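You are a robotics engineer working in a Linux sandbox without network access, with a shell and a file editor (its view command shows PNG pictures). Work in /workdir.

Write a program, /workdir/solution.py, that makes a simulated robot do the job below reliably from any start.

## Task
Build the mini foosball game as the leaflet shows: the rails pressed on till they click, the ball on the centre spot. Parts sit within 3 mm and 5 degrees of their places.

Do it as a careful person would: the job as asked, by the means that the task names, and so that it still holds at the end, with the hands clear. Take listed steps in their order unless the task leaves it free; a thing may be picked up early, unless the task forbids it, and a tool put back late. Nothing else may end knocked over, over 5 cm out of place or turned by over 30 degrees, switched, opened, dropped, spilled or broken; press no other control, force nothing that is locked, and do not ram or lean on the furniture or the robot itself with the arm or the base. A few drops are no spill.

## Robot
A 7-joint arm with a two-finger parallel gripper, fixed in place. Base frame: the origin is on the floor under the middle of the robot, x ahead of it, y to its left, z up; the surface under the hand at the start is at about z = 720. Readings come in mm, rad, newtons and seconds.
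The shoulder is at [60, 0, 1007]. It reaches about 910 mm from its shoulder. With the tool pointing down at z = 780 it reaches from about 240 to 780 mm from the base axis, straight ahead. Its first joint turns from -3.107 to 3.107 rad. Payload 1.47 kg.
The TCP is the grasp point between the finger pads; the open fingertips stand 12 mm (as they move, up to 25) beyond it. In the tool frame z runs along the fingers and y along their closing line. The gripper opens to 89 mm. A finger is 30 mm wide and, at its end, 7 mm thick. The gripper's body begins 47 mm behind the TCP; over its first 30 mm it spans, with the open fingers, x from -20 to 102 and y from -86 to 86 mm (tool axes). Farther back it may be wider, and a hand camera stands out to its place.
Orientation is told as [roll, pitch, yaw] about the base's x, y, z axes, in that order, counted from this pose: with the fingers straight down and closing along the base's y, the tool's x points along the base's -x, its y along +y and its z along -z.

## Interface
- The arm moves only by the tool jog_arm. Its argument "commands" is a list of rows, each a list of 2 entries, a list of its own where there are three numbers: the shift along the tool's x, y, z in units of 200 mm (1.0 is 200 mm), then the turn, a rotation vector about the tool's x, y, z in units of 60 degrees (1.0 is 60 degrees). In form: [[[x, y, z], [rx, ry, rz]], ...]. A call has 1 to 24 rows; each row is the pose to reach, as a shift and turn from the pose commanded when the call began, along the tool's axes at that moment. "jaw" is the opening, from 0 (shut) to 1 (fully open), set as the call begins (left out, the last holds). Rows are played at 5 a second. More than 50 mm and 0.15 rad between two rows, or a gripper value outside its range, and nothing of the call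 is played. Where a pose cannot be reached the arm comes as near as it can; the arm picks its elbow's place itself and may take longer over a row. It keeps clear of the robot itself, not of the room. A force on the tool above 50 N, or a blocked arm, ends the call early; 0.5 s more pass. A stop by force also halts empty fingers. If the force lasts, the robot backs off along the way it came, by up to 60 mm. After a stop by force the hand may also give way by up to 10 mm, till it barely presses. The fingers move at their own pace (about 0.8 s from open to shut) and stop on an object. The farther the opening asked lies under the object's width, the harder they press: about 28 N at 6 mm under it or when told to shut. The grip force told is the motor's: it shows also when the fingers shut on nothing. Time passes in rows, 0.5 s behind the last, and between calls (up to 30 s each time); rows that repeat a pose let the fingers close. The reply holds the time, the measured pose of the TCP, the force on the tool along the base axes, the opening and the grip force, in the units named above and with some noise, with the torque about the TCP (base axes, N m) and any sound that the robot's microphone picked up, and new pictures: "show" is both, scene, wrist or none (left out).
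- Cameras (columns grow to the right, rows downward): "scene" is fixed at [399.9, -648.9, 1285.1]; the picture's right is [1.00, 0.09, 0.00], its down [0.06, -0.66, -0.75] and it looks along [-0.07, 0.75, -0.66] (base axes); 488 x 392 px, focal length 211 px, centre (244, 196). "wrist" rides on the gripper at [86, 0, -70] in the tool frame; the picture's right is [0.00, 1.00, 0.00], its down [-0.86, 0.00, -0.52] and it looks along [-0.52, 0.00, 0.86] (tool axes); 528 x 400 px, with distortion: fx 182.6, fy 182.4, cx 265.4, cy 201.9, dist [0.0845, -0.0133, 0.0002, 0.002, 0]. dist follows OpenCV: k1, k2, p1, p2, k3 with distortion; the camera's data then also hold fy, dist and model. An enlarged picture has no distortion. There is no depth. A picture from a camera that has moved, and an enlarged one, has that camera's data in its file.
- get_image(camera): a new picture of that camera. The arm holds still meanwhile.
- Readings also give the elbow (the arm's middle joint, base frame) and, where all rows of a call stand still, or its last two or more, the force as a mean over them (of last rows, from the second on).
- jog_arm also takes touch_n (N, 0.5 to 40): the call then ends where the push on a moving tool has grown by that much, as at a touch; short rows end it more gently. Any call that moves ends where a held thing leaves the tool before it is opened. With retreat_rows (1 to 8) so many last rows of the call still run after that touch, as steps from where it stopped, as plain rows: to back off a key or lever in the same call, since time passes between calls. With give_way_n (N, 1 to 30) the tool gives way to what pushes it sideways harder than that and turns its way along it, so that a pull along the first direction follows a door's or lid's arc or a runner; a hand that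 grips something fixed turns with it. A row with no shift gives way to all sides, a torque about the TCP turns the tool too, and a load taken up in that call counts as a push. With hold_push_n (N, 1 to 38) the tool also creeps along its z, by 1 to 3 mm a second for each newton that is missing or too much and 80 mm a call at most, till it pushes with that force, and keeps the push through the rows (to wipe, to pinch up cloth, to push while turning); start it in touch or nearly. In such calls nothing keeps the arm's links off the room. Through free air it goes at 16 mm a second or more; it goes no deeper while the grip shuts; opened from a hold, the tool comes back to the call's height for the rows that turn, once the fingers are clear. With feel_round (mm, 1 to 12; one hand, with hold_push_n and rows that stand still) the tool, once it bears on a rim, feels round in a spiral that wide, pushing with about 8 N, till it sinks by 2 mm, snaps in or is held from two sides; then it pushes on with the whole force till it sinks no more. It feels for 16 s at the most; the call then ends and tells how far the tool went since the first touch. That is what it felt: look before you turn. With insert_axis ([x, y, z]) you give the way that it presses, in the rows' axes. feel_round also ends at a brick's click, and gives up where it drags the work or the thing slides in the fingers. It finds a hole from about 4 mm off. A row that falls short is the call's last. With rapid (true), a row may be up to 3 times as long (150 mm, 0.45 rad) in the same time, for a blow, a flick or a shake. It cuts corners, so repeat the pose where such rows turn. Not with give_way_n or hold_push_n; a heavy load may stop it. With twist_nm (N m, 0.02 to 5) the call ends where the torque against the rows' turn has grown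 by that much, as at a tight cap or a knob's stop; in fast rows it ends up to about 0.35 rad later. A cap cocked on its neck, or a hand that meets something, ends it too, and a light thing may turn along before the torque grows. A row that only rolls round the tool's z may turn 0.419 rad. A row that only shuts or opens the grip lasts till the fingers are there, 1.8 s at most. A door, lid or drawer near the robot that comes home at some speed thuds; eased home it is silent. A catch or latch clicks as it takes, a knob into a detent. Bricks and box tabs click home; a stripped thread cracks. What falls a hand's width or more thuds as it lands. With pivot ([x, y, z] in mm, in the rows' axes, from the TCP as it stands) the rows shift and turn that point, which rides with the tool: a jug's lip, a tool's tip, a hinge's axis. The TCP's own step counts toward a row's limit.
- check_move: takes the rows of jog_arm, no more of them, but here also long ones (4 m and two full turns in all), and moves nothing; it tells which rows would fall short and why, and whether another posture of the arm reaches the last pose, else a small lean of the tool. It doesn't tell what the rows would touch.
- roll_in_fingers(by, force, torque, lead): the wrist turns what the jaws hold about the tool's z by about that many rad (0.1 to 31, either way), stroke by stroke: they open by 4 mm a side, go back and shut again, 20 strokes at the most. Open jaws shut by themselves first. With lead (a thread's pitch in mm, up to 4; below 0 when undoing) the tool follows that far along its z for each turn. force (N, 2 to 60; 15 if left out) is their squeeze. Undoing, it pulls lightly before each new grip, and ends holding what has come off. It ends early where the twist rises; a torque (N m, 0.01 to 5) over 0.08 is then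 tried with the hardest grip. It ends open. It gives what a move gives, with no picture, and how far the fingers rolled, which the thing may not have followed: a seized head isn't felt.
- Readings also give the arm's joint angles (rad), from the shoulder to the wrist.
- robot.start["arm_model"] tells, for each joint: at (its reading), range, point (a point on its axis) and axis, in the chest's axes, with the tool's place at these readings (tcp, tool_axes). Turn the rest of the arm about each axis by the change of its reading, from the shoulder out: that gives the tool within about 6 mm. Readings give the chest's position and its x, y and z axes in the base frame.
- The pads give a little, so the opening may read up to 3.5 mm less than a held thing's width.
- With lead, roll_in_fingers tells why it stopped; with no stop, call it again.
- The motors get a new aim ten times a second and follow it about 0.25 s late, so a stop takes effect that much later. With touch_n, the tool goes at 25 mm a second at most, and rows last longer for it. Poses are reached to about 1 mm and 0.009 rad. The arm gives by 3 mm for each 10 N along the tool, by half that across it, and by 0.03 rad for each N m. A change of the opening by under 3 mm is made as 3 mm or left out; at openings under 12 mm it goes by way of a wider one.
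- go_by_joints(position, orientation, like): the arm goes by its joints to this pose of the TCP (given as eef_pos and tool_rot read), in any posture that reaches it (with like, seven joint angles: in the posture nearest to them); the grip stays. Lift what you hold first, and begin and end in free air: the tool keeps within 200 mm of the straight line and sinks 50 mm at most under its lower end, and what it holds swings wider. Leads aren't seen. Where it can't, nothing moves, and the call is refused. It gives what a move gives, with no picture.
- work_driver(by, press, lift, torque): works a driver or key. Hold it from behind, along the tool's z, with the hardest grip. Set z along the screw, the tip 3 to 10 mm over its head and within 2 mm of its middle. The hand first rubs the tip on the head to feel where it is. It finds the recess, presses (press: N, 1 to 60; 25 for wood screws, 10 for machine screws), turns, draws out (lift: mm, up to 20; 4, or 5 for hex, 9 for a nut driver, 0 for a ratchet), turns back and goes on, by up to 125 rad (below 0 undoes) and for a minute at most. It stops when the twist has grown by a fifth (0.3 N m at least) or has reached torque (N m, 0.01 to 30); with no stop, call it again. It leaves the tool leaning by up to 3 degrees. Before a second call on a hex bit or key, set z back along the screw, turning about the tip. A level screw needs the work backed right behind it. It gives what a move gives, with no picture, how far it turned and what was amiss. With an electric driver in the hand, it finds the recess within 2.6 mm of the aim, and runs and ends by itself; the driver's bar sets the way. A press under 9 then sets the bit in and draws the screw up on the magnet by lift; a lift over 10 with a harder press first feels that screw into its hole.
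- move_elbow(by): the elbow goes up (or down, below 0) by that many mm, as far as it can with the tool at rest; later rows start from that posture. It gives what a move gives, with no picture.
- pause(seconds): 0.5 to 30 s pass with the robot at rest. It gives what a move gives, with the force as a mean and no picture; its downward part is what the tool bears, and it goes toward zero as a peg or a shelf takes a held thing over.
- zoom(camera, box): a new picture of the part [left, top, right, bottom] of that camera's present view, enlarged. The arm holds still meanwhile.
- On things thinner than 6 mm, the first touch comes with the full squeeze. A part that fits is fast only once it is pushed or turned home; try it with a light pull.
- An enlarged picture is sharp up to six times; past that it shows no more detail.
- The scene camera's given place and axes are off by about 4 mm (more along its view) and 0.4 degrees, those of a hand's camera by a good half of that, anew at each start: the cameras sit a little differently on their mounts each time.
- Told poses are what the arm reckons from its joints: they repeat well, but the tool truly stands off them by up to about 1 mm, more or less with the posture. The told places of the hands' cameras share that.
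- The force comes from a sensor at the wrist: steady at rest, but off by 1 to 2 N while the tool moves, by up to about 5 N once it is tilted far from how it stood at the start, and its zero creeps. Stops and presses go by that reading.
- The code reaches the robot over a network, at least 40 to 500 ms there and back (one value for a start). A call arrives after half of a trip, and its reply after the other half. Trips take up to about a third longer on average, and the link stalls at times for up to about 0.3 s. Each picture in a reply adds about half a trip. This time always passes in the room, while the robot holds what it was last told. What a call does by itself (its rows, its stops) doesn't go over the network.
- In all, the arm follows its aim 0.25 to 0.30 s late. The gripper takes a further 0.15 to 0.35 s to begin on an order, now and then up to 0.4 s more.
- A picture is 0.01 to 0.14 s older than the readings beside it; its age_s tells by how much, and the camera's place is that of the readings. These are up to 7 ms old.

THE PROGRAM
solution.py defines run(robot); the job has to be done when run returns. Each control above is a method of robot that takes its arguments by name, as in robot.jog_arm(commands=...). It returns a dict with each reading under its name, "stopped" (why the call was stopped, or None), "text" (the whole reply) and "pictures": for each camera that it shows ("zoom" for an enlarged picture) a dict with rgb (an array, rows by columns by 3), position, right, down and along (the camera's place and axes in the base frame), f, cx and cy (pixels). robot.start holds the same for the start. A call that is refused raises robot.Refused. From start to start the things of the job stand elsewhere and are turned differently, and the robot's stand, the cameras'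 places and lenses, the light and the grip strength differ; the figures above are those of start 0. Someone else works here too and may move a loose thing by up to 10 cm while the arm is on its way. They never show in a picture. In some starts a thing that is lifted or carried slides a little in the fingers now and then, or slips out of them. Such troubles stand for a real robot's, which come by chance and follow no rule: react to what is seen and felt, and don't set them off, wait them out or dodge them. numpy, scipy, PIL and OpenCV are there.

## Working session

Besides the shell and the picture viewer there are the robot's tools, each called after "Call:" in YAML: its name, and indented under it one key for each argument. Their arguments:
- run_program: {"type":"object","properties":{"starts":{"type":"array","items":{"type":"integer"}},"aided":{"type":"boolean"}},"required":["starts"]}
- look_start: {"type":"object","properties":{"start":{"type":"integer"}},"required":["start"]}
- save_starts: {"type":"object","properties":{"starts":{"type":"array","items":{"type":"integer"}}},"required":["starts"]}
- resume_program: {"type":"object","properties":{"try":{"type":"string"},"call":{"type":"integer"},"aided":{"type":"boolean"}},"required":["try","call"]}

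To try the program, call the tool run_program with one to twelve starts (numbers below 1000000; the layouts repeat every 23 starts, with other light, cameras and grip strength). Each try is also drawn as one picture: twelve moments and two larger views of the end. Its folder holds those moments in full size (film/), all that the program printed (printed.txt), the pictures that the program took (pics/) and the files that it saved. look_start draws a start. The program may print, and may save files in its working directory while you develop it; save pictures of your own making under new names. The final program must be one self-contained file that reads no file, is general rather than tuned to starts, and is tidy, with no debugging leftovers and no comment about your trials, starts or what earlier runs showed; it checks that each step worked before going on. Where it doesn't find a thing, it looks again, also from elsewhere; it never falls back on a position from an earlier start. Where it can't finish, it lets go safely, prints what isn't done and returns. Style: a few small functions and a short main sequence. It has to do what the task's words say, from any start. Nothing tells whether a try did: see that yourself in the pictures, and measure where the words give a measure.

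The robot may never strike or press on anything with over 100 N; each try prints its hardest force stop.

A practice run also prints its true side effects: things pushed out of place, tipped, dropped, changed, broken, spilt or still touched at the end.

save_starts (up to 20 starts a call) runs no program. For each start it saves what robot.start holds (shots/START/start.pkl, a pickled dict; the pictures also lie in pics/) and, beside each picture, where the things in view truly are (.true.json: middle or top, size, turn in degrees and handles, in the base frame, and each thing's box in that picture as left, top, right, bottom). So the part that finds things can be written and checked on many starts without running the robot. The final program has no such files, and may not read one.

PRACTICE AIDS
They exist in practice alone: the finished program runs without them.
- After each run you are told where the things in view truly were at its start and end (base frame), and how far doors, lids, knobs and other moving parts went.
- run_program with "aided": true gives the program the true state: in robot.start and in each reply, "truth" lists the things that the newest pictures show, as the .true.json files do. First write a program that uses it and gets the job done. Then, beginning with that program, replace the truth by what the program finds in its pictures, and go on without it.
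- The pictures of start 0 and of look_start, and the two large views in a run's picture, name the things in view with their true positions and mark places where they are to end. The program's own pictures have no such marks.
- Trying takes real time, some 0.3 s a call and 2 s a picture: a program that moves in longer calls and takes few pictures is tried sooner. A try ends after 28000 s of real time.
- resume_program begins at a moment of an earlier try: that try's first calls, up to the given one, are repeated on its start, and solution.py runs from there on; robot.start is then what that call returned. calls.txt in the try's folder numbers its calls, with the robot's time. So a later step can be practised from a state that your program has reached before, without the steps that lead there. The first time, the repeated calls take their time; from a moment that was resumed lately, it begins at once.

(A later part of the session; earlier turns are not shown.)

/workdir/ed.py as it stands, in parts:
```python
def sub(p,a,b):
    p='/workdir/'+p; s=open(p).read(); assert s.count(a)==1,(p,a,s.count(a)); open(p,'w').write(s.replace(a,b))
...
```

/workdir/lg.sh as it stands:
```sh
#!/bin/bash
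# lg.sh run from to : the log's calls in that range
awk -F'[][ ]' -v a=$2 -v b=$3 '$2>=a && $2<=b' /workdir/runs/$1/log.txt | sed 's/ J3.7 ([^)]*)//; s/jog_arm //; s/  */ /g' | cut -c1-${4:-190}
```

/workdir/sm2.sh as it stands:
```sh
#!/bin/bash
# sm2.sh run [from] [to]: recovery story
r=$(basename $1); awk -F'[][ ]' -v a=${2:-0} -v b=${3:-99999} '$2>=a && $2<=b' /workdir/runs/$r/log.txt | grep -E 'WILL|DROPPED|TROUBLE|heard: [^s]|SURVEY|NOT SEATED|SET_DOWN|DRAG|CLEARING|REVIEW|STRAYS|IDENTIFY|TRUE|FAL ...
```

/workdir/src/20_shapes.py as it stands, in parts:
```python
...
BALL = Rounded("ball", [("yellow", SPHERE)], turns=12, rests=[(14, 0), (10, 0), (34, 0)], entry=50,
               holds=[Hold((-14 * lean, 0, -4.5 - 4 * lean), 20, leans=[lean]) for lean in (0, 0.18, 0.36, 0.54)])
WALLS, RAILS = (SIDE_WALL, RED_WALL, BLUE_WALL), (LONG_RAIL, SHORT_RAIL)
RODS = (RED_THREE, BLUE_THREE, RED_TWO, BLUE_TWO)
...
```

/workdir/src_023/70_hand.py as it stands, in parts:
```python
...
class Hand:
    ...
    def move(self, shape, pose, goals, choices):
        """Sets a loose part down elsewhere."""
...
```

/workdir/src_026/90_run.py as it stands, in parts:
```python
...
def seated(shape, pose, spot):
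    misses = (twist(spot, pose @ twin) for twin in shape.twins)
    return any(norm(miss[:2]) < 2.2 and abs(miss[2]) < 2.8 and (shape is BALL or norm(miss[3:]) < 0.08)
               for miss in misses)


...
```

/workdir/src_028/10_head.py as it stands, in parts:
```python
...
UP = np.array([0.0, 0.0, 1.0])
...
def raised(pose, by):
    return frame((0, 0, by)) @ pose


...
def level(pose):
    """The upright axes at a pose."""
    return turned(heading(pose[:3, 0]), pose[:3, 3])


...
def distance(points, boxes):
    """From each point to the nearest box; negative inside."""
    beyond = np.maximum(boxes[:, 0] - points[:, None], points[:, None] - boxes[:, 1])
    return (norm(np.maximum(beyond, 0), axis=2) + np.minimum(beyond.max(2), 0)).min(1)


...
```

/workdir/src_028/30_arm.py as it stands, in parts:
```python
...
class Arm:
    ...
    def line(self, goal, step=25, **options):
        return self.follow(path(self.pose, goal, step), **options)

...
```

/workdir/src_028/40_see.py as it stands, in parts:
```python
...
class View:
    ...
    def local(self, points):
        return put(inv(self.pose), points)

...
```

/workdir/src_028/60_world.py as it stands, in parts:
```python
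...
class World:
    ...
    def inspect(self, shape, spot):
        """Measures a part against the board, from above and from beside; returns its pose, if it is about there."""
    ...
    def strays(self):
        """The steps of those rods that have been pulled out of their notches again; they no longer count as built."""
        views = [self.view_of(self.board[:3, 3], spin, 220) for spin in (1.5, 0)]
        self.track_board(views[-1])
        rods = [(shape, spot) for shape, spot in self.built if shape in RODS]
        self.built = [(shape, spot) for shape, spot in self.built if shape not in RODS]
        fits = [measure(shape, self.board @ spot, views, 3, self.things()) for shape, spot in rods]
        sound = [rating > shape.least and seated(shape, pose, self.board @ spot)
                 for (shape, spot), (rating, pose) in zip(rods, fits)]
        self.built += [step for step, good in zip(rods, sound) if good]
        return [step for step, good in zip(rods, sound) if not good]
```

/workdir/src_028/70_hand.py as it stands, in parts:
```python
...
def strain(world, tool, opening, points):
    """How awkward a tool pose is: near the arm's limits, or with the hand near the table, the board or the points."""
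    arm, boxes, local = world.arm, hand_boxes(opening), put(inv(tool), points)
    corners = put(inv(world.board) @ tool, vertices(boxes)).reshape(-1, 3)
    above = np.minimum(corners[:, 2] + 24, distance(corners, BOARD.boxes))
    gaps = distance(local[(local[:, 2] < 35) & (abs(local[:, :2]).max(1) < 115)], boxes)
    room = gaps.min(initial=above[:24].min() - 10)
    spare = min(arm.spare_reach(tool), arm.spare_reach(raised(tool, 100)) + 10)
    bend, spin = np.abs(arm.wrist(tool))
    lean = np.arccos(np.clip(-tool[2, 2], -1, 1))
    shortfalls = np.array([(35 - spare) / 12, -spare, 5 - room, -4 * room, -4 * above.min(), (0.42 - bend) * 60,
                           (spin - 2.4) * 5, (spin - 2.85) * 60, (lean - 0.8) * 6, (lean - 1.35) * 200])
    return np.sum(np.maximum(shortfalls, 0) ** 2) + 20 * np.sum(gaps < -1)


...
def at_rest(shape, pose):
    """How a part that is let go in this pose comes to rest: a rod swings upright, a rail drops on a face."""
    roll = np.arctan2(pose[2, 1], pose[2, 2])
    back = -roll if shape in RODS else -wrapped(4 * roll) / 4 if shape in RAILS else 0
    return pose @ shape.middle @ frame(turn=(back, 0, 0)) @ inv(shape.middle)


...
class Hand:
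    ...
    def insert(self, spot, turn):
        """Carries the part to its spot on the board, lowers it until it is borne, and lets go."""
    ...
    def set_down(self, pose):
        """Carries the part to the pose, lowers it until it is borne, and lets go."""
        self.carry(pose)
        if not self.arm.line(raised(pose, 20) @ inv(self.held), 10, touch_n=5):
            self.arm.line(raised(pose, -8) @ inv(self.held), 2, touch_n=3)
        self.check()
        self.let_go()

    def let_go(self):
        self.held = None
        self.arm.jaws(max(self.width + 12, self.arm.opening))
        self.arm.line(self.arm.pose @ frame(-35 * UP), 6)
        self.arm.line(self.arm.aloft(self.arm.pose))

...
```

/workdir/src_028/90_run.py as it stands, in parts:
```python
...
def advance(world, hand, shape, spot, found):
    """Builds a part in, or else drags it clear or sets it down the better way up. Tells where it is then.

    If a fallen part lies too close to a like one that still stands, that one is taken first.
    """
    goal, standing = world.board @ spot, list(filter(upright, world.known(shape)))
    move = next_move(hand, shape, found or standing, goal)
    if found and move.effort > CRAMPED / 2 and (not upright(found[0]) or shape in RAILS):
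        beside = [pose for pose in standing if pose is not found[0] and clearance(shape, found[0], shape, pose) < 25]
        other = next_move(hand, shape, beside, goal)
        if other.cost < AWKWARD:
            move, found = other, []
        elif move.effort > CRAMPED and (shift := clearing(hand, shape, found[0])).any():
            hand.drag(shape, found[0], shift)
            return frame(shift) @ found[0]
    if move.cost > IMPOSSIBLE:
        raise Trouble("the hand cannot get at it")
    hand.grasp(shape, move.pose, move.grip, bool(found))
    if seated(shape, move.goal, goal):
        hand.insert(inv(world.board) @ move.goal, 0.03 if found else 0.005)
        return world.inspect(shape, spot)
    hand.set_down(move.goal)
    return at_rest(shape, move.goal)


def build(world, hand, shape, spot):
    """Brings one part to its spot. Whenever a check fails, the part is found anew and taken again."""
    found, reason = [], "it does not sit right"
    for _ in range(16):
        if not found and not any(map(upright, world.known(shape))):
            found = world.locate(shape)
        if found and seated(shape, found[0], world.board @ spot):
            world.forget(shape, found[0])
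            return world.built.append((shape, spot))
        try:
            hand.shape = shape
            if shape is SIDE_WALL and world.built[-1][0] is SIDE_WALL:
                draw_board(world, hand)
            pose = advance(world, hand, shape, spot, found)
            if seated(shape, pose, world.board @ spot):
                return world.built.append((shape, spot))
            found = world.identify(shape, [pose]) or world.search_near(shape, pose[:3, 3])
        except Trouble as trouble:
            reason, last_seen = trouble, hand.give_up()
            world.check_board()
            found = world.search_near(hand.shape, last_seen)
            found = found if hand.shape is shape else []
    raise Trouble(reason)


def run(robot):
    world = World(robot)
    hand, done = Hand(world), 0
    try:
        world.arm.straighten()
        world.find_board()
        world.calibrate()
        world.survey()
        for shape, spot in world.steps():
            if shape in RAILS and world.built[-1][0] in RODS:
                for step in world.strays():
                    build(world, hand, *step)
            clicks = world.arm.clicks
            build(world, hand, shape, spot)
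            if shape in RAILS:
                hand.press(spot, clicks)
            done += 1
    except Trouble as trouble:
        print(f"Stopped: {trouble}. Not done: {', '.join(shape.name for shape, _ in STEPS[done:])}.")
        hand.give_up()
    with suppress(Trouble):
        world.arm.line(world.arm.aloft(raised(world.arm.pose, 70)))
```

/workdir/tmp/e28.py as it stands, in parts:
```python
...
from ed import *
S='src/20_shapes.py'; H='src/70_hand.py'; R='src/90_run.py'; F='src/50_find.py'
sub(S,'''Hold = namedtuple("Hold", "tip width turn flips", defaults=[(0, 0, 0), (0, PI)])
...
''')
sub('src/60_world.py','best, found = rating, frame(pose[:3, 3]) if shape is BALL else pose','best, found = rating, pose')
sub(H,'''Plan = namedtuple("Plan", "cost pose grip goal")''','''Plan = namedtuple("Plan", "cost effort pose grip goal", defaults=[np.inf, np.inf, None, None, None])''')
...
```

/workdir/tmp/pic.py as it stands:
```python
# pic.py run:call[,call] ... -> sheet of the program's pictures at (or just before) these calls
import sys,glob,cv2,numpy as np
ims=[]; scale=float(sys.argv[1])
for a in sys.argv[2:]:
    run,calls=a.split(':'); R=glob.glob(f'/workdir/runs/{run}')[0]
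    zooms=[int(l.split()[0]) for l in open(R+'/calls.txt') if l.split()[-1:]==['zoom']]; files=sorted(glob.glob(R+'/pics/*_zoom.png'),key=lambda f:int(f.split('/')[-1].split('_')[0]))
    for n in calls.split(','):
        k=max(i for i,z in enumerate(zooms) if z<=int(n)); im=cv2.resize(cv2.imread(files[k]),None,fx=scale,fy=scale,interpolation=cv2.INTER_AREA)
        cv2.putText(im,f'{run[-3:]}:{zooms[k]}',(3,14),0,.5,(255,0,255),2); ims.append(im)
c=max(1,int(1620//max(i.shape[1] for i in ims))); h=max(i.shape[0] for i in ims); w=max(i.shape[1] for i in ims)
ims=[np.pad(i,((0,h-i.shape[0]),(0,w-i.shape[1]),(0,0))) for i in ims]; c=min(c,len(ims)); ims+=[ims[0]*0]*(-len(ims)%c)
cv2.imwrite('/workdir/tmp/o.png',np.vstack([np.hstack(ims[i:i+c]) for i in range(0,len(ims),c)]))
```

Call:
run_program:
  starts: [135,136,137,138,139,140,141,153]
  aided: true

```text
start 135: the program ran to its end; ended at 1531 s after 743 calls; force stops 0; side effects: none; picture: runs/028_start135/film.png
truly, at the start (base frame, mm): game board middle [420.0, 422.0, 732.0], turned -44.0 degrees; corner post middle [70.0, 424.0, 762.0], turned 97.0 degrees; corner post middle [338.0, 158.0, 762.0], turned -59.0 degrees; corner post middle [180.0, 292.0, 762.0], turned 73.0 degrees; corner post middle [458.0, 65.0, 762.0], turned -93.0 degrees; side wall middle [550.0, 235.0, 754.0], turned 45.0 degrees; red goal wall middle [350.0, 236.0, 750.0], turned -36.0 degrees; side wall middle [581.0, 204.0, 754.0], turned 45.0 degrees; blue goal wall middle [199.0, 384.0, 750.0], turned 119.0 degrees; red two-player rod middle [181.0, 634.0, 758.0], turned -61.0 degrees; blue three-player rod middle [193.0, 702.0, 758.0], turned 119.0 degrees; red three-player rod middle [171.0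, 775.0, 751.0], turned 126.0 degrees; blue two-player rod middle [245.0, 607.0, 758.0], turned 119.0 degrees; long rail middle [624.0, 176.0, 728.0], turned 50.0 degrees; short rail middle [554.0, -42.0, 728.0], turned 160.0 degrees; long rail middle [692.0, 146.0, 728.0], turned 42.0 degrees
truly, at the end (base frame, mm): game board middle [420.0, 422.0, 732.0], turned -44.0 degrees; corner post middle [464.0, 257.0, 770.0], turned 45.0 degrees; corner post middle [375.0, 587.0, 770.0], turned -44.0 degrees; corner post middle [586.0, 382.0, 770.0], turned 46.0 degrees; corner post middle [254.0, 462.0, 770.0], turned -44.0 degrees; side wall middle [481.0, 485.0, 774.0], turned 136.0 degrees; red goal wall middle [307.0, 532.0, 774.0], turned 46.0 degrees; side wall middle [360.0, 360.0, 774.0], turned 136.0 degrees; blue goal wall middle [533.0, 312.0, 774.0], turned -134.0 degrees; red two-player rod middle [330.0, 480.0, 776.0], turned -44.0 degrees; blue three-player rod middle [410.0, 463.0, 776.0], turned 136.0 degrees; red three-player rod middle [430.0, 382.0, 776.0], turned -44.0 degrees; blue two-player rod middle [510.0, 364.0, 776.0], turned 136.0 degrees; small ball middle [420.0, 422.0, 753.0], turned -93.0 degrees; long rail middle [481.0, 485.0, 804.0], turned 136.0 degrees; short rail middle [314.0, 524.0, 804.0], turned -134.0 degrees

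start 136: the program ran to its end; ended at 2037 s after 867 calls; force stops 0; side effects: none; picture: runs/028_start136/film.png
truly, at the start (base frame, mm): game board middle [395.0, 480.0, 732.0], turned -50.0 degrees; corner post middle [133.0, 451.0, 762.0], turned -60.0 degrees; corner post middle [248.0, 322.0, 762.0], turned -166.0 degrees; corner post middle [345.0, 242.0, 762.0], turned -130.0 degrees; corner post middle [424.0, 130.0, 762.0], turned 102.0 degrees; side wall middle [528.0, 297.0, 754.0], turned 45.0 degrees; red goal wall middle [353.0, 300.0, 750.0], turned -44.0 degrees; side wall middle [559.0, 266.0, 754.0], turned 45.0 degrees; blue goal wall middle [218.0, 437.0, 750.0], turned -45.0 degrees; red two-player rod middle [170.0, 668.0, 758.0], turned -52.0 degrees; blue three-player rod middle [171.0, 737.0, 758.0], turned 128.0 degrees; red three-player rod middle [142.0, 828.0, 747.0], turned -40.0 degrees; blue two-player rod middle [238.0, 652.0, 758.0], turned 128.0 degrees; small ball middle [-67.0, 654.0, 734.0], turned -10.0 degrees; long rail middle [579.0, 229.0, 728.0], turned -134.0 degrees; short rail middle [618.0, 84.0, 728.0], turned 37.0 degrees
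truly, at the end (base frame, mm): game board middle [395.0, 480.0, 732.0], turned -50.0 degrees; corner post middle [366.0, 649.0, 770.0], turned -49.0 degrees; corner post middle [233.0, 536.0, 770.0], turned -140.0 degrees; corner post middle [556.0, 424.0, 770.0], turned -50.0 degrees; corner post middle [423.0, 312.0, 770.0], turned 130.0 degrees; side wall middle [462.0, 536.0, 774.0], turned 130.0 degrees; red goal wall middle [293.0, 600.0, 774.0], turned 40.0 degrees; side wall middle [328.0, 424.0, 774.0], turned 130.0 degrees; blue goal wall middle [496.0, 359.0, 774.0], turned -140.0 degrees; red two-player rod middle [310.0, 546.0, 776.0], turned -50.0 degrees; blue three-player rod middle [389.0, 521.0, 776.0], turned 130.0 degrees; red three-player rod middle [401.0, 440.0, 776.0], turned -50.0 degrees; blue two-player rod middle [480.0, 414.0, 776.0], turned 130.0 degrees; small ball middle [395.0, 480.0, 753.0], turned -58.0 degrees; long rail middle [462.0, 536.0, 804.0], turned 130.0 degrees; short rail middle [299.0, 592.0, 804.0], turned 40.0 degrees

start 137: the program ran to its end; ended at 2124 s after 951 calls; force stops 0; side effects: none; picture: runs/028_start137/film.png
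truly, at the start (base frame, mm): game board middle [356.0, 434.0, 732.0], turned -48.0 degrees; corner post middle [122.0, 501.0, 762.0], turned -38.0 degrees; corner post middle [170.0, 330.0, 762.0], turned 5.0 degrees; corner post middle [364.0, 92.0, 762.0], turned -126.0 degrees; corner post middle [58.0, 516.0, 762.0], turned -25.0 degrees; side wall middle [507.0, 256.0, 754.0], turned 40.0 degrees; red goal wall middle [299.0, 253.0, 750.0], turned -51.0 degrees; side wall middle [536.0, 223.0, 754.0], turned 40.0 degrees; blue goal wall middle [183.0, 402.0, 750.0], turned -45.0 degrees; red two-player rod middle [175.0, 688.0, 758.0], turned -39.0 degrees; blue three-player rod middle [160.0, 755.0, 758.0], turned 141.0 degrees; red three-player rod middle [91.0, 755.0, 758.0], turned -39.0 degrees; blue two-player rod middle [244.0, 687.0, 758.0], turned 141.0 degrees; small ball middle [-90.0, 611.0, 734.0], turned -68.0 degrees; long rail middle [522.0, 136.0, 728.0], turned 46.0 degrees; short rail middle [549.0, 38.0, 728.0], turned 47.0 degrees
truly, at the end (base frame, mm): game board middle [356.0, 434.0, 732.0], turned -48.0 degrees; corner post middle [193.0, 485.0, 770.0], turned -48.0 degrees; corner post middle [390.0, 267.0, 770.0], turned -48.0 degrees; corner post middle [520.0, 384.0, 770.0], turned -138.0 degrees; corner post middle [322.0, 602.0, 770.0], turned -48.0 degrees; side wall middle [292.0, 377.0, 774.0], turned 132.0 degrees; red goal wall middle [251.0, 551.0, 774.0], turned 42.0 degrees; side wall middle [421.0, 493.0, 774.0], turned 132.0 degrees; blue goal wall middle [461.0, 317.0, 774.0], turned -138.0 degrees; red two-player rod middle [270.0, 499.0, 776.0], turned -48.0 degrees; blue three-player rod middle [349.0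, 475.0, 776.0], turned 132.0 degrees; red three-player rod middle [364.0, 395.0, 776.0], turned -48.0 degrees; blue two-player rod middle [443.0, 371.0, 776.0], turned 132.0 degrees; small ball middle [356.0, 434.0, 753.0], turned -99.0 degrees; long rail middle [421.0, 493.0, 804.0], turned 132.0 degrees; short rail middle [258.0, 543.0, 804.0], turned 42.0 degrees

start 138: the program ran to its end; ended at 1283 s after 644 calls; force stops 0; side effects: none; picture: runs/028_start138/film.png
truly, at the start (base frame, mm): game board middle [551.0, 156.0, 732.0], turned -83.0 degrees; corner post middle [366.0, 381.0, 762.0], turned -63.0 degrees; corner post middle [300.0, 31.0, 762.0], turned -37.0 degrees; corner post middle [394.0, 175.0, 762.0], turned 71.0 degrees; corner post middle [300.0, -44.0, 762.0], turned -98.0 degrees; side wall middle [485.0, -69.0, 754.0], turned 1.0 degrees; red goal wall middle [370.0, 50.0, 750.0], turned -90.0 degrees; side wall middle [485.0, -113.0, 754.0], turned 1.0 degrees; blue goal wall middle [323.0, 257.0, 750.0], turned -86.0 degrees; red two-player rod middle [522.0, 452.0, 758.0], turned -86.0 degrees; blue three-player rod middle [561.0, 509.0, 758.0], turned 94.0 degrees; red three-player rod middle [514.0, 560.0, 758.0], turned -86.0 degrees; blue two-player rod middle [568.0, 401.0, 758.0], turned 94.0 degrees; small ball middle [318.0, 573.0, 734.0], turned -109.0 degrees; long rail middle [426.0, -172.0, 728.0], turned 4.0 degrees; short rail middle [400.0, -250.0, 728.0], turned 3.0 degrees
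truly, at the end (base frame, mm): game board middle [551.0, 156.0, 732.0], turned -83.0 degrees; corner post middle [446.0, 291.0, 770.0], turned -83.0 degrees; corner post middle [619.0, 313.0, 770.0], turned 7.0 degrees; corner post middle [656.0, 21.0, 770.0], turned 7.0 degrees; corner post middle [483.0, -1.0, 770.0], turned -83.0 degrees; side wall middle [637.0, 167.0, 774.0], turned 97.0 degrees; red goal wall middle [531.0, 313.0, 774.0], turned 7.0 degrees; side wall middle [464.0, 146.0, 774.0], turned 97.0 degrees; blue goal wall middle [570.0, 0.0, 774.0], turned -173.0 degrees; red two-player rod middle [517.0, 258.0, 776.0], turned -83.0 degrees; blue three-player rod middle [568.0, 194.0, 776.0], turned 97.0 degrees; red three-player rod middle [534.0, 119.0, 776.0], turned -83.0 degrees; blue two-player rod middle [586.0, 55.0, 776.0], turned 97.0 degrees; small ball middle [551.0, 156.0, 753.0], turned -162.0 degrees; long rail middle [464.0, 146.0, 804.0], turned 97.0 degrees; short rail middle [568.0, 10.0, 804.0], turned 7.0 degrees

start 139: the program ran to its end; ended at 1874 s after 857 calls; force stops 0; side effects: none; picture: runs/028_start139/film.png
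truly, at the start (base frame, mm): game board middle [470.0, 533.0, 732.0], turned -41.0 degrees; corner post middle [311.0, 403.0, 762.0], turned -16.0 degrees; corner post middle [410.0, 193.0, 762.0], turned 78.0 degrees; corner post middle [177.0, 497.0, 762.0], turned -176.0 degrees; corner post middle [352.0, 308.0, 762.0], turned 43.0 degrees; side wall middle [562.0, 295.0, 754.0], turned 45.0 degrees; red goal wall middle [435.0, 334.0, 750.0], turned -54.0 degrees; side wall middle [593.0, 264.0, 754.0], turned 45.0 degrees; blue goal wall middle [289.0, 504.0, 750.0], turned -43.0 degrees; red two-player rod middle [203.0, 664.0, 758.0], turned -44.0 degrees; blue three-player rod middle [195.0, 732.0, 758.0], turned 136.0 degrees; red three-player rod middle [126.0, 739.0, 758.0], turned -44.0 degrees; blue two-player rod middle [272.0, 657.0, 758.0], turned 136.0 degrees; small ball middle [-28.0, 704.0, 734.0], turned -25.0 degrees; long rail middle [742.0, 302.0, 728.0], turned 39.0 degrees; short rail middle [596.0, 135.0, 728.0], turned 28.0 degrees
truly, at the end (base frame, mm): game board middle [436.0, 488.0, 732.0], turned -41.0 degrees; corner post middle [490.0, 326.0, 770.0], turned -41.0 degrees; corner post middle [604.0, 458.0, 770.0], turned -131.0 degrees; corner post middle [382.0, 650.0, 770.0], turned -131.0 degrees; corner post middle [268.0, 518.0, 770.0], turned 49.0 degrees; side wall middle [493.0, 554.0, 774.0], turned -41.0 degrees; red goal wall middle [316.0, 590.0, 774.0], turned 49.0 degrees; side wall middle [379.0, 422.0, 774.0], turned 139.0 degrees; blue goal wall middle [555.0, 385.0, 774.0], turned -131.0 degrees; red two-player rod middle [343.0, 540.0, 776.0], turned -41.0 degrees; blue three-player rod middle [424.0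, 527.0, 776.0], turned 139.0 degrees; red three-player rod middle [449.0, 449.0, 776.0], turned -40.0 degrees; blue two-player rod middle [530.0, 436.0, 776.0], turned 139.0 degrees; small ball middle [436.0, 488.0, 753.0], turned -36.0 degrees; long rail middle [493.0, 554.0, 804.0], turned 139.0 degrees; short rail middle [324.0, 584.0, 804.0], turned 49.0 degrees

start 140: the program ran to its end; ended at 1795 s after 855 calls; force stops 0; side effects: none; picture: runs/028_start140/film.png
truly, at the start (base frame, mm): game board middle [513.0, 160.0, 732.0], turned -92.0 degrees; corner post middle [316.0, 331.0, 762.0], turned -13.0 degrees; corner post middle [298.0, 383.0, 762.0], turned 1.0 degrees; corner post middle [333.0, -115.0, 762.0], turned -129.0 degrees; corner post middle [296.0, -44.0, 762.0], turned 119.0 degrees; side wall middle [534.0, -59.0, 754.0], turned -2.0 degrees; red goal wall middle [347.0, 47.0, 750.0], turned 86.0 degrees; side wall middle [533.0, -103.0, 754.0], turned -2.0 degrees; blue goal wall middle [364.0, 255.0, 750.0], turned -90.0 degrees; red two-player rod middle [479.0, 478.0, 758.0], turned -100.0 degrees; blue three-player rod middle [531.0, 523.0, 758.0], turned 80.0 degrees; red three-player rod middle [498.0, 584.0, 758.0], turned -100.0 degrees; blue two-player rod middle [511.0, 417.0, 758.0], turned 80.0 degrees; small ball middle [303.0, 593.0, 734.0], turned -102.0 degrees; long rail middle [441.0, -175.0, 728.0], turned -3.0 degrees; short rail middle [375.0, -257.0, 728.0], turned 0.0 degrees
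truly, at the end (base frame, mm): game board middle [513.0, 160.0, 732.0], turned -92.0 degrees; corner post middle [422.0, 16.0, 770.0], turned -2.0 degrees; corner post middle [596.0, 10.0, 770.0], turned -92.0 degrees; corner post middle [605.0, 304.0, 770.0], turned -92.0 degrees; corner post middle [431.0, 310.0, 770.0], turned 178.0 degrees; side wall middle [601.0, 157.0, 774.0], turned 88.0 degrees; red goal wall middle [518.0, 318.0, 774.0], turned -2.0 degrees; side wall middle [427.0, 163.0, 774.0], turned -92.0 degrees; blue goal wall middle [508.0, 3.0, 774.0], turned 178.0 degrees; red two-player rod middle [495.0, 266.0, 776.0], turned -92.0 degrees; blue three-player rod middle [536.0, 194.0, 776.0], turned 88.0 degrees; red three-player rod middle [491.0, 126.0, 776.0], turned -92.0 degrees; blue two-player rod middle [531.0, 54.0, 776.0], turned 88.0 degrees; small ball middle [513.0, 160.0, 753.0], turned -166.0 degrees; long rail middle [601.0, 157.0, 804.0], turned 88.0 degrees; short rail middle [509.0, 13.0, 804.0], turned -2.0 degrees

start 141: the program ran to its end; ended at 3210 s after 1571 calls; force stops 0; side effects: none; picture: runs/028_start141/film.png
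truly, at the start (base frame, mm): game board middle [521.0, 94.0, 732.0], turned -88.0 degrees; corner post middle [283.0, 276.0, 762.0], turned 151.0 degrees; corner post middle [319.0, 226.0, 762.0], turned 119.0 degrees; corner post middle [304.0, 41.0, 762.0], turned -153.0 degrees; corner post middle [311.0, -35.0, 762.0], turned 127.0 degrees; side wall middle [506.0, -124.0, 754.0], turned 3.0 degrees; red goal wall middle [377.0, 13.0, 750.0], turned -87.0 degrees; side wall middle [509.0, -168.0, 754.0], turned 3.0 degrees; blue goal wall middle [374.0, 200.0, 750.0], turned -86.0 degrees; red two-player rod middle [474.0, 379.0, 758.0], turned -90.0 degrees; blue three-player rod middle [517.0, 433.0, 758.0], turned 90.0 degrees; red three-player rod middle [473.0, 487.0, 758.0], turned -90.0 degrees; blue two-player rod middle [517.0, 325.0, 758.0], turned 90.0 degrees; small ball middle [357.0, 561.0, 734.0], turned -107.0 degrees; long rail middle [415.0, -219.0, 728.0], turned 1.0 degrees; short rail middle [378.0, -300.0, 728.0], turned 179.0 degrees
truly, at the end (base frame, mm): game board middle [521.0, 94.0, 732.0], turned -88.0 degrees; corner post middle [439.0, -55.0, 770.0], turned 92.0 degrees; corner post middle [604.0, 244.0, 770.0], turned 92.0 degrees; corner post middle [613.0, -50.0, 770.0], turned -178.0 degrees; corner post middle [430.0, 239.0, 770.0], turned -178.0 degrees; side wall middle [608.0, 97.0, 774.0], turned 92.0 degrees; red goal wall middle [517.0, 252.0, 774.0], turned 2.0 degrees; side wall middle [434.0, 92.0, 774.0], turned 92.0 degrees; blue goal wall middle [527.0, -63.0, 774.0], turned -178.0 degrees; red two-player rod middle [497.0, 199.0, 776.0], turned -88.0 degrees; blue three-player rod middle [542.0, 131.0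, 776.0], turned 92.0 degrees; red three-player rod middle [484.0, 55.0, 782.0], turned -94.0 degrees; blue two-player rod middle [545.0, -9.0, 776.0], turned 92.0 degrees; small ball middle [357.0, 561.0, 734.0], turned -107.0 degrees; long rail middle [447.0, -55.0, 820.0], turned -173.0 degrees; short rail middle [378.0, -300.0, 728.0], turned 179.0 degrees
Stopped: it slipped out of the fingers. Not done: long rail, short rail, short rail, ball.

start 153: the program ran to its end; ended at 1281 s after 665 calls; force stops 0; side effects: none; picture: runs/028_start153/film.png
truly, at the start (base frame, mm): game board middle [316.0, 536.0, 732.0], turned -48.0 degrees; corner post middle [-88.0, 573.0, 762.0], turned -128.0 degrees; corner post middle [170.0, 337.0, 762.0], turned 47.0 degrees; corner post middle [8.0, 530.0, 762.0], turned -62.0 degrees; corner post middle [318.0, 174.0, 762.0], turned -57.0 degrees; side wall middle [439.0, 339.0, 754.0], turned 42.0 degrees; red goal wall middle [268.0, 350.0, 750.0], turned -54.0 degrees; side wall middle [469.0, 306.0, 754.0], turned 42.0 degrees; blue goal wall middle [135.0, 476.0, 750.0], turned -36.0 degrees; red two-player rod middle [72.0, 671.0, 758.0], turned -45.0 degrees; blue three-player rod middle [65.0, 740.0, 758.0], turned 135.0 degrees; red three-player rod middle [-4.0, 748.0, 758.0], turned -45.0 degrees; blue two-player rod middle [141.0, 663.0, 758.0], turned 135.0 degrees; small ball middle [-123.0, 735.0, 734.0], turned -60.0 degrees; long rail middle [488.0, 246.0, 728.0], turned 43.0 degrees; short rail middle [544.0, 124.0, 728.0], turned 60.0 degrees
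truly, at the end (base frame, mm): game board middle [316.0, 537.0, 732.0], turned -48.0 degrees; corner post middle [153.0, 587.0, 770.0], turned -138.0 degrees; corner post middle [479.0, 486.0, 770.0], turned 42.0 degrees; corner post middle [282.0, 704.0, 770.0], turned -48.0 degrees; corner post middle [350.0, 369.0, 770.0], turned -48.0 degrees; side wall middle [381.0, 595.0, 774.0], turned 132.0 degrees; red goal wall middle [210.0, 653.0, 774.0], turned 42.0 degrees; side wall middle [252.0, 478.0, 774.0], turned 132.0 degrees; blue goal wall middle [421.0, 419.0, 774.0], turned -138.0 degrees; red two-player rod middle [229.0, 600.0, 776.0], turned -48.0 degrees; blue three-player rod middle [309.0, 577.0, 776.0], turned 132.0 degrees; red three-player rod middle [324.0, 496.0, 776.0], turned -48.0 degrees; blue two-player rod middle [402.0, 472.0, 776.0], turned 132.0 degrees; small ball middle [316.0, 537.0, 753.0], turned -48.0 degrees; long rail middle [381.0, 595.0, 804.0], turned -48.0 degrees; short rail middle [217.0, 645.0, 804.0], turned -138.0 degrees
```

```bash
cd /workdir; W=150 ./sm2.sh 028_start141 | grep -v FALLEN | cut -c1-150 | tail -90
```

```text
[49 101] SURVEY missing []
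[49 101] WILL SHOVE -1 7
[57 154] WILL DROP [4, 13]
[167 363] (509.1 -133.2 890.8) heard: thud
[167 363] DROPPED
[194 435] IDENTIFY side wall 3 (509.8 -168.7 724.5)(0 0 1.00)
[194 435] TRUE (506 -124 754)y3t0 (509 -169 754)y3t0
[282 590] WILL FIND PART SHOVED (32.6 16.4 0)
[285 597] TROUBLE in grasp it is not where it was
[310 670] IDENTIFY blue goal wall 2 (363.2 199.6 720.7)(0 0 1.00)
[310 670] TRUE (374 200 750)y-86t0
[459 909] STRAYS []
[505 994] WILL TILT
[506 996] DROPPED
[533 1074] IDENTIFY long rail 3 (644.4 98.8 802.4)(0 1.00 -0.02)
[533 1074] TRUE (653 98 802)y83t90
[544 1115] SET_DOWN long rail done
[555 1143] IDENTIFY long rail 1 (443.9 -54.6 812.6)(0 0.02 1.00)
[555 1143] TRUE (443 -55 820)y0t0
[629 1246] TROUBLE in insert it does not go in
[635 1260] SET_DOWN long rail done
[657 1331] IDENTIFY long rail 3 (444.3 -54.9 812.4)(0 -0.01 1.00)
[657 1331] TRUE (444 -55 820)y0t0
[729 1432] TROUBLE in insert it does not go in
[735 1446] SET_DOWN long rail done
[757 1516] IDENTIFY long rail 3 (444.6 -54.9 812.4)(0 -0.01 1.00)
[757 1516] TRUE (444 -55 820)y0t0
[828 1611] TROUBLE in insert it does not go in
[834 1626] SET_DOWN long rail done
[856 1698] IDENTIFY long rail 3 (444.4 -55.5 812.3)(0 -0.02 1.00)
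[856 1698] TRUE (444 -56 820)y1t0
[861 1719] (561.0 108.5 863.4) stopped in row 20: the held thing left the tool; the commanded pose is now the measured one
[861 1719] TROUBLE in insert it slipped out of the fingers
[888 1797] IDENTIFY long rail 3 (505.3 52.7 803.5)(-0.11 -0.61 0.79)
[888 1797] TRUE (501 55 810)y61t148
[918 1845] INSPECT long rail (-1.09 5.47 1.36)(17.61 -1.60 -0.61) 0.88 NOT SEATED
[927 1872] IDENTIFY long rail 1 (612.6 97.2 794.0)(0.03 0.21 0.98)
[927 1872] TRUE (608 97 817)y91t173
[932 1892] TROUBLE in grasp the hand met something
[980 2038] IDENTIFY long rail 3 (597.5 88.2 814.3)(0.03 -0.93 0.36)
[980 2038] TRUE (605 97 816)y90t173
[992 2095] SET_DOWN long rail done
[1003 2123] IDENTIFY long rail 1 (425.8 228.2 819.5)(0 1.00 0.02)
[1003 2123] TRUE (425 236 819)y-178t90
[1013 2165] SET_DOWN long rail done
[1022 2191] IDENTIFY long rail 1 (443.0 -57.3 812.4)(0 0.02 1.00)
[1022 2191] TRUE (442 -57 820)y-179t0
[1098 2293] TROUBLE in insert it does not go in
[1104 2307] SET_DOWN long rail done
[1126 2377] IDENTIFY long rail 3 (443.9 -57.3 812.2)(0 -0.02 1.00)
[1126 2377] TRUE (444 -57 820)y-179t0
[1198 2476] TROUBLE in insert it does not go in
[1204 2491] SET_DOWN long rail done
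[1226 2561] IDENTIFY long rail 3 (444.2 -57.3 812.0)(0 -0.03 1.00)
[1226 2561] TRUE (444 -57 820)y-179t0
[1304 2656] TROUBLE in insert it does not go in
[1310 2670] SET_DOWN long rail done
[1334 2741] IDENTIFY long rail 3 (445.4 -57.3 812.9)(0 -0.02 1.00)
[1334 2741] TRUE (445 -57 820)y-178t0
[1406 2832] TROUBLE in insert it does not go in
[1412 2847] SET_DOWN long rail done
[1434 2918] IDENTIFY long rail 3 (447.2 -57.1 812.5)(0 -0.03 1.00)
[1434 2918] TRUE (447 -57 820)y-179t0
[1509 3022] TROUBLE in insert it does not go in
[1515 3037] SET_DOWN long rail done
[1537 3108] IDENTIFY long rail 3 (448.4 -56.9 812.1)(0 -0.03 1.00)
[1537 3108] TRUE (448 -57 820)y-179t1
[1542 3125] (477.1 -33.6 860.9) stopped in row 6: the held thing left the tool; the commanded pose is now the measured one
[1542 3125] TROUBLE in insert it slipped out of the fingers
[1567 3201] IDENTIFY long rail 3 (447.0 -54.3 812.2)(0 -0.02 1.00)
[1567 3201] TRUE (447 -55 820)y-173t0
[1571 3210] END cpu 414 views 604
```

```bash
cd /workdir && python3 tmp/pic.py 1.0 028_start141:509,533,555,640,927,1560 && ./lg.sh 028_start141 533 545 175 | grep -v 'fit\|measure\|PLAN long rail [0-9]* (44' | tail -16
```

```text
[533 1074] PLAN long rail none
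[533 1074] PLAN long rail 26 (644.4 98.8 802.4) up (0.00 -1.00 -0.02) grip (50.3 -24.3 8.0) 22 lean 21 77 spin 1.37 0.41 to (145 -83 94) (0 -0 1)
[534 1090] . 18 {'jaw': np.float64(0.25)} (645.9 31.6 878.9) (-1.1 20.1 -97.2) F (1.0 -0.1 0.9) T (-0.03 0.12 0.06) w 22.4 
[535 1091] . 1 {'touch_n': 5} (645.2 32.6 868.7) (-1.0 20.8 -97.1) F (1.1 -0.3 0.7) T (0.00 0.15 0.08) w 22.4 
[536 1094] . 10 {'touch_n': 5} (647.0 47.5 827.0) (-0.6 20.4 -97.0) F (1.2 -0.4 1.0) T (0.00 0.15 0.08) w 22.4 
[537 1095] . 3 {'jaw': 0.08} (646.9 47.6 826.6) (-0.7 20.4 -97.0) F (1.1 -0.3 0.9) T (-0.01 0.16 0.08) w 15.8 
[537 1095] GRASP long rail done
[538 1101] . 24 (442.9 -12.3 924.4) (42.3 -6.4 -140.6) F (0.6 -2.3 2.2) T (0.49 0.19 0.09) w 15.8 
[539 1105] . 15 (392.1 -33.2 880.0) (76.5 5.1 -158.1) F (2.2 -4.3 4.6) T (0.84 0.35 -0.04) w 15.8 
[540 1107] . 4 {'touch_n': 5} (390.6 -33.4 847.0) (76.5 5.1 -158.1) F (2.2 -4.4 4.7) T (0.85 0.36 -0.02) w 15.8 
[541 1110] . 14 {'touch_n': 3} (392.4 -32.9 827.8) (76.6 5.3 -158.0) F (2.2 -4.2 6.5) T (0.82 0.27 -0.02) w 15.8 stopped in row 13: TOUCH
[542 1112] . 3 {'jaw': 0.31} (392.2 -32.9 827.6) (76.7 5.2 -158.5) F (2.1 -4.5 5.3) T (0.87 0.35 -0.02) w 28.1 
[543 1114] . 6 (378.5 -1.7 835.9) (76.7 5.2 -158.4) F (1.7 -5.1 5.8) T (0.84 0.36 0.01) w 28.1 
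[544 1115] . 2 (378.3 -1.9 885.1) (76.6 5.1 -158.3) F (2.3 -4.5 5.3) T (0.86 0.34 -0.05) w 28.1 
[544 1115] SET_DOWN long rail done
[545 1116] . 2 (378.9 -1.8 927.6) (76.6 5.1 -158.4) F (2.2 -4.5 5.1) T (0.84 0.33 -0.02) w 28.1 
```

View /workdir/tmp/o.png

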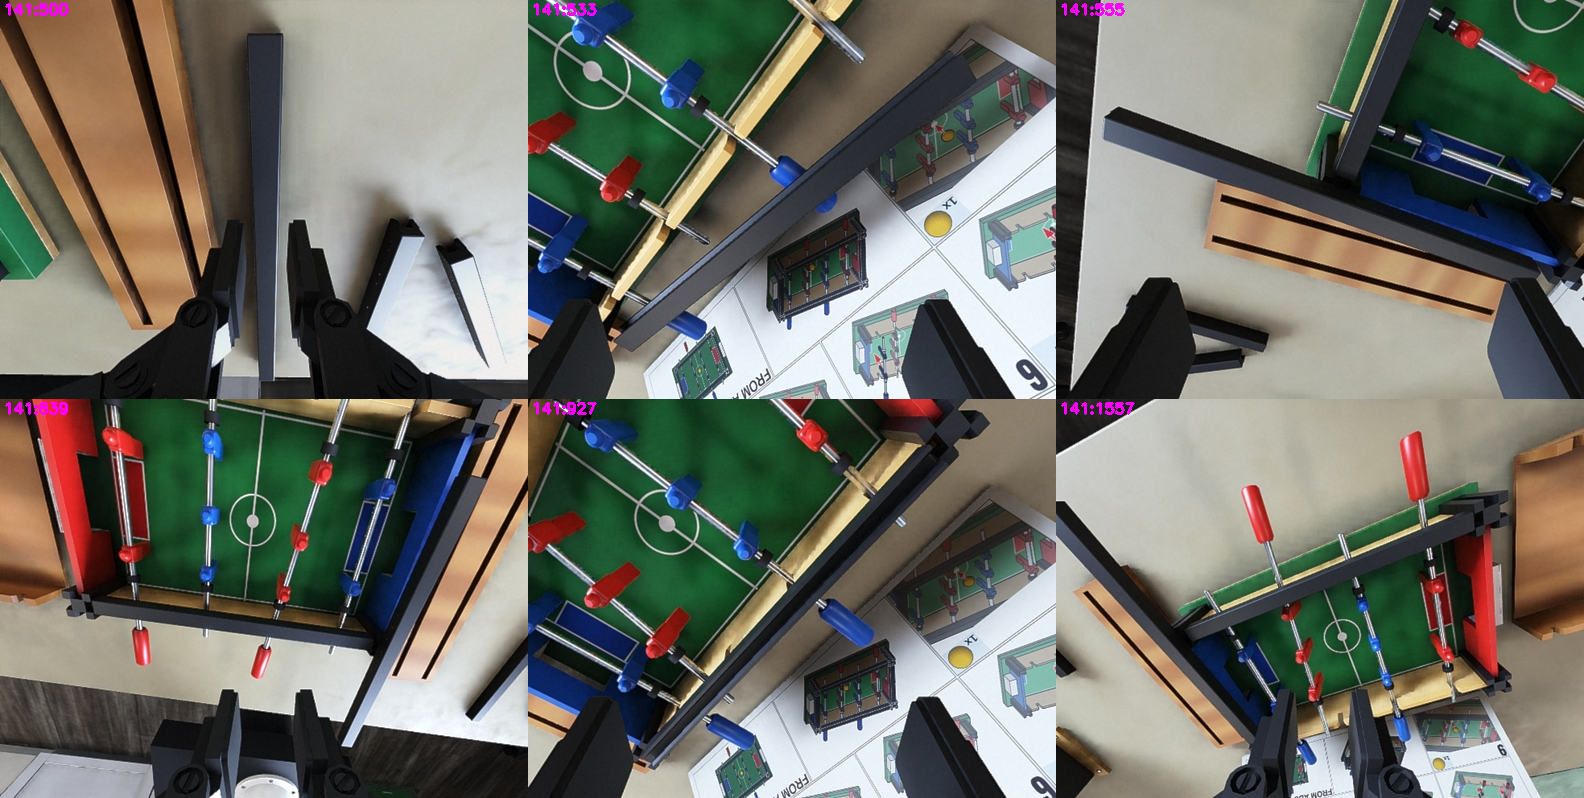

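```bash
cd /workdir && python3 - <<'E'
from ed import *
H='src/70_hand.py'; R='src/90_run.py'
sub(H,'''    """How awkward a tool pose is: near the arm's limits, or with the hand near the table, the board or the points."""
''','''    """How awkward it is to come to a tool pose: near the arm's limits, or near the table, the board or the points."""
''')
sub(H,'''    gaps = distance(local[(local[:, 2] < 35) & (abs(local[:, :2]).max(1) < 115)], boxes)
''','''    gaps = distance(local[(local[:, 2] < 35) & (abs(local[:, :2]).max(1) < 115)], boxes - (40 * UP, 0 * UP))
''')
sub(H,'''    def let_go(self):''','''    def ease(self, pose):
        """Draws a part that cannot be lifted to above the pose, and lets it sink there."""
        shift = level(pose) @ inv(level(self.arm.pose @ self.held))
        self.arm.line(raised(shift, -shift[2, 3]) @ self.arm.pose, 3, touch_n=8)
        self.let_go()

    def let_go(self):''')
sub(R,'''    if seated(shape, move.goal, goal):
        hand.insert(inv(world.board) @ move.goal, 0.03 if found else 0.005)
        return world.inspect(shape, spot)
    hand.set_down(move.goal)
    return at_rest(shape, move.goal)
''','''    if shape in RODS and any(kind in RAILS for kind, _ in world.built):
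        hand.ease(goal)
    elif seated(shape, move.goal, goal):
        hand.insert(inv(world.board) @ move.goal, 0.03 if found else 0.005)
    else:
        hand.set_down(move.goal)
        return at_rest(shape, move.goal)
    return world.inspect(shape, spot)
''')
sub(R,'''    for _ in range(16):
''','''    for _ in range(16):
        for step in world.strays() if shape in (*RAILS, BALL) else ():
            build(world, hand, *step)
''')
sub(R,'''            if shape in RAILS and world.built[-1][0] in RODS:
                for step in world.strays():
                    build(world, hand, *step)
''','')
sub('src/60_world.py','''"""The steps of those rods that have been pulled out of their notches again; they no longer count as built."""''','''"""The steps of those rods that have been pushed out of place again; they no longer count as built."""''')
E
./build.sh; sed -n '/^def build/,$p' src/90_run.py; cd tmp; grep -l xx /dev/null; python3 t40.py $(for f in $(cat nearlist.txt); do echo $f; done | grep -E '110/near0631|113/near0694|113/near0727|114/near0675|114/near0826|118/near0824|122/near0824|124/near0603|134/near0653|110/near0221|112/near0366|114/near0112|123/near0347|124/near0115|125/near0130|128/near0189') ../runs/028_start141/near0533.pkl | sed 's/_start/:/; s/.near/:/; s/  */ /g' | cut -c1-200
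```

```text
def build(world, hand, shape, spot):
    """Brings one part to its spot. Whenever a check fails, the part is found anew and taken again."""
    found, reason = [], "it does not sit right"
    for _ in range(16):
        for step in world.strays() if shape in (*RAILS, BALL) else ():
            build(world, hand, *step)
        if not found and not any(map(upright, world.known(shape))):
            found = world.locate(shape)
        if found and seated(shape, found[0], world.board @ spot):
            world.forget(shape, found[0])
            return world.built.append((shape, spot))
        try:
            hand.shape = shape
            if shape is SIDE_WALL and world.built[-1][0] is SIDE_WALL:
                draw_board(world, hand)
            pose = advance(world, hand, shape, spot, found)
            if seated(shape, pose, world.board @ spot):
                return world.built.append((shape, spot))
            found = world.identify(shape, [pose]) or world.search_near(shape, pose[:3, 3])
        except Trouble as trouble:
            reason, last_seen = trouble, hand.give_up()
            world.check_board()
            found = world.search_near(hand.shape, last_seen)
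            found = found if hand.shape is shape else []
    raise Trouble(reason)


def run(robot):
    world = World(robot)
    hand, done = Hand(world), 0
    try:
        world.arm.straighten()
        world.find_board()
        world.calibrate()
        world.survey()
        for shape, spot in world.steps():
            clicks = world.arm.clicks
            build(world, hand, shape, spot)
            if shape in RAILS:
                hand.press(spot, clicks)
            done += 1
    except Trouble as trouble:
        print(f"Stopped: {trouble}. Not done: {', '.join(shape.name for shape, _ in STEPS[done:])}.")
        hand.give_up()
    with suppress(Trouble):
        world.arm.line(world.arm.aloft(raised(world.arm.pose, 70)))
25:110:0221 side wall at [107 -14 27] y155 up [-0. 1. -0.] 11 eff 3 L0,0 g[ 0 -19 30] o72 to [117 0] t 7
25:110:0631 long rail at [ 168 -200 8] y-32 up [ 0. 1. -0.] 15 eff 5 L10,76 g[48 23 8] o28 to [149 -83] t 10
25:112:0366 blue goal wall at [-118 -145 3] y178 up [0. 1. 0.] 722 eff 696 L21,21 g[56 23 30] o66 to [117 0] DRAG [-18 -17] -> 11 eff 3 L0,0 g[52 19 30] o72 to [177 0] t 7
25:113:0694 long rail at [272 -37 24] y123 up [ 0. -0.9 0.3] 17 eff 4 L21,76 g[ 48 -23 8] o28 to [-149 -83] t 11
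25:113:0727 long rail at [254 -50 24] y-58 up [-0. -1. -0.] 15 eff 4 L1,76 g[45 20 8] o28 to [-145 -83] t 12
25:114:0112 corner post at [-79 54 37] y-119 up [-0. -1. 0.] 6 eff 6 L41,49 g[19 0 66] o36 to [0 0] t 3
25:114:0675 long rail at [81 79 92] y164 up [-0. 1. -0.] 38 eff 4 L1,76 g[45 20 8] o28 to [149 -83] t 17
25:114:0826 long rail at [ -55 -153 8] y179 up [ 0. -1. -0.] 31 eff 20 L10,76 g[42 23 8] o22 to [149 -83] t 9
25:118:0824 short rail at [384 -71 7] y-85 up [ 0. -1. 0.] 14 eff 4 L1,76 g[ 45 -20 8] o28 to [-149 -83] t 9
26:122:0824 long rail at [266 -41 24] y-47 up [-0.1 -1. -0. ] 14 eff 4 L4,76 g[ 45 -20 8] o28 to [-149 -83] t 12
26:123:0347 side wall at [ 142 -168 66] y131 up [ 0.3 -1. -0. ] 9 eff 9 L86,21 g[15 0 63] o18 to [ 0 87] t 0
26:124:0115 corner post at [-111 76 36] y-121 up [ 0. -1. 0.] 42 eff 36 L20,69 g[19 0 61] o36 to [0 0] t 5
26:124:0603 long rail at [ 298 -124 24] y-78 up [ 0. 1. -0.] 15 eff 5 L10,76 g[42 23 8] o28 to [149 -83] t 7
26:125:0130 corner post at [ -15 -155 13] y-160 up [ 1. -0. 0.] 48 eff 41 L19,69 g[19 0 61] o36 to [0 0] DRAG [0 0] -> 48 eff 41 L19,69 g[19 0 61] o36 to [0 0] t 12
27:128:0189 side wall at [236 -48 34] y90 up [ 0. -0.8 0.6] 42 eff 34 L39,10 g[ -2 -22 30] o66 to [177 0] OTHER 43 eff 42 L21,21 g[-5 0 81] o18 to [ 0 -87] t 11
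27:134:0653 long rail at [ 175 -133 17] y-125 up [-0.1 1. -0. ] 15 eff 5 L7,76 g[42 23 8] o28 to [149 -83] t 7
28:141:0533 long rail at [ 0 132 83] y171 up [-0. 1. -0.] 26 eff 15 L21,77 g[ 50 -24 8] o22 to [-149 -83] t 7
```

```bash
cd /workdir && for s in 135 136 137 138 139 140 153; do echo "== $s"; W=110 ./sm2.sh 028_start$s | grep -v 'FALLEN\|TRUE\|SET_DOWN\|SURVEY missing \[\]\|STRAYS \[\]\|WILL TILT\|thud' | sed -E 's/\[([0-9]+) [0-9]+\]/\1/; s/IDENTIFY (.*) [0-9] \(.*\)\(/ID \1 (/; s/TROUBLE in //' | tr '\n' ';' ; echo; done
```

```text
== 135
47 WILL SHOVE 14 6;57 WILL DROP [2, 4];110 DROPPED;137 ID corner post (1.00 0 0);160 ID corner post (0 0 1.00);223 DROPPED;248 ID side wall (0 -0.01 1.00);278 WILL FIND PART SHOVED (80.7 -15.3 0);281 grasp it is not where it was;306 ID red goal wall (0 0 1.00);533 grasp it is not where it was;561 ID long rail (0 -0.01 1.00);596 WILL FIND BOARD SHOVED (26.7 -33.4 0);610 insert the board is not where it was;642 ID short rail (0 0.02 1.00);743 END cpu 165 views 242;
== 136
49 WILL SHOVE 1 -1;57 WILL DROP [0, 4, 10, 16];59 DROPPED;76 REVIEW blue goal wall (211 430 720) (215 434 720) (0 0 1.0);86 ID corner post (1.00 0.01 0);86 CLEARING corner post (85 0 0);91 DRAG corner post done;101 ID corner post (1.00 0 0);120 ID corner post (1.00 0 0);141 ID corner post (0 0 1.00);165 WILL FIND BOARD SHOVED (-26.0 6.6 0);177 insert the board is not where it was;208 ID corner post (0 0 1.00);297 DROPPED;312 REVIEW red goal wall (346 292 720) (345 291 724) (0 1.0 0);322 ID side wall (0 0.63 0.77);387 ID red goal wall (0 1.00 -0.01);409 ID red goal wall (0 1.00 0.01);519 ID red 3-player rod (0 -0.01 1.00);552 DROPPED;577 ID blue 3-player rod (0 -0.01 1.00);816 DROPPED;844 ID ball (0 0 1.00);867 END cpu 272 views 270;
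== 137
50 WILL SHOVE 3 8;57 WILL DROP [1, 4, 10, 16];84 DROPPED;109 ID corner post (1.00 0 0);130 ID corner post (1.00 -0.01 0);151 ID corner post (0 0 1.00);201 WILL FIND BOARD SHOVED (-19.9 -60.1 0);214 insert the board is not where it was;249 ID corner post (0 0 1.00);282 DROPPED;299 REVIEW side wall (508 256 724) (502 263 724) (0 0 1.0);329 ID side wall (0 -0.61 0.80);386 IDENTIFY side wall 1;431 ID side wall (0 -1.00 0);439 (453.3 324.4 847.3) stopped in row 5: the held thing left the tool; the commanded pose is now the m;439 set_down it slipped out of the fingers;464 ID side wall (0 -1.00 0);551 WILL FIND PART SHOVED (-6.4 34.6 0);554 grasp it is not where it was;581 ID red 2-player rod (0 0 1.00);644 DROPPED;669 ID blue 3-player rod (0 0 1.00);869 INSPECT short rail (1.15 0.61 2.95)(0.39 0.39 -0.30) 0.86 NOT SEATED;878 ID short rail (0 -0.01 1.00);898 DROPPED;927 ID ball (0 0 1.00);951 END cpu 386 views 311;
== 138
52 WILL SHOVE 12 -1;59 WILL DROP [5, 10, 12];195 DROPPED;220 ID side wall (0 0.01 1.00);346 DROPPED;373 ID blue 3-player rod (0 0.04 1.00);430 WILL FIND BOARD SHOVED (-56.6 -64.8 0);438 DROPPED;466 ID long rail (0 0.01 1.00);644 END cpu 187 views 218;
== 139
49 WILL SHOVE 2 -1;56 WILL DROP [5, 6, 16];101 WILL FIND BOARD SHOVED (54.2 -66.1 0);113 insert the board is not where it was;147 ID corner post (0 0 1.00);269 grasp the hand met something;296 ID side wall (0 -0.02 1.00);303 DROPPED;328 ID side wall (-0.05 0 1.00);374 DROPPED;400 ID red goal wall (0 1.00 0);422 ID red goal wall (0 1.00 0);806 DROPPED;833 ID ball (0 0 1.00);857 END cpu 149 views 274;
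== 140
51 WILL SHOVE 12 -1;59 WILL DROP [4];115 (316.2 331.2 906.7) stopped in row 6: the held thing left the tool; the commanded pose is now the me;115 insert it slipped out of the fingers;143 ID corner post (1.00 0 0);143 CLEARING corner post (118 -24 0);146 drag the hand met something;161 REVIEW blue goal wall (353 254 720) (363 239 720) (0 0 1.0);173 ID corner post (1.00 0 0.01);173 CLEARING corner post (-35 -35 0);180 DRAG corner post done;189 ID corner post (1.00 0.01 0);210 ID corner post (0 0.01 1.00);271 DROPPED;296 ID side wall (0 -0.94 -0.35);319 ID side wall (0 1.00 -0.01);373 (543.7 -59.4 887.7) stopped in row 6: the held thing left the tool; the commanded pose is now the me;373 insert it slipped out of the fingers;398 ID side wall (0 0.01 1.00);598 WILL FIND BOARD SHOVED (-30.4 -53.5 0);611 insert the board is not where it was;644 ID long rail (0 0 1.00);729 (508.0 -322.5 858.0) stopped in row 7: the held thing left the tool; the commanded pose is now the ;729 insert it slipped out of the fingers;755 ID short rail (0 0 1.00);855 END cpu 219 views 278;
== 153
47 WILL SHOVE 14 7;55 WILL DROP [5, 14];192 DROPPED;217 ID side wall (0 0.01 1.00);273 WILL FIND PART SHOVED (9.5 57.6 0);276 grasp it is not where it was;303 ID blue goal wall (0 0 1.00);524 WILL FIND BOARD SHOVED (-61.2 -55.4 0);533 DROPPED;561 ID short rail (0 0.03 1.00);665 END cpu 128 views 226;
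```

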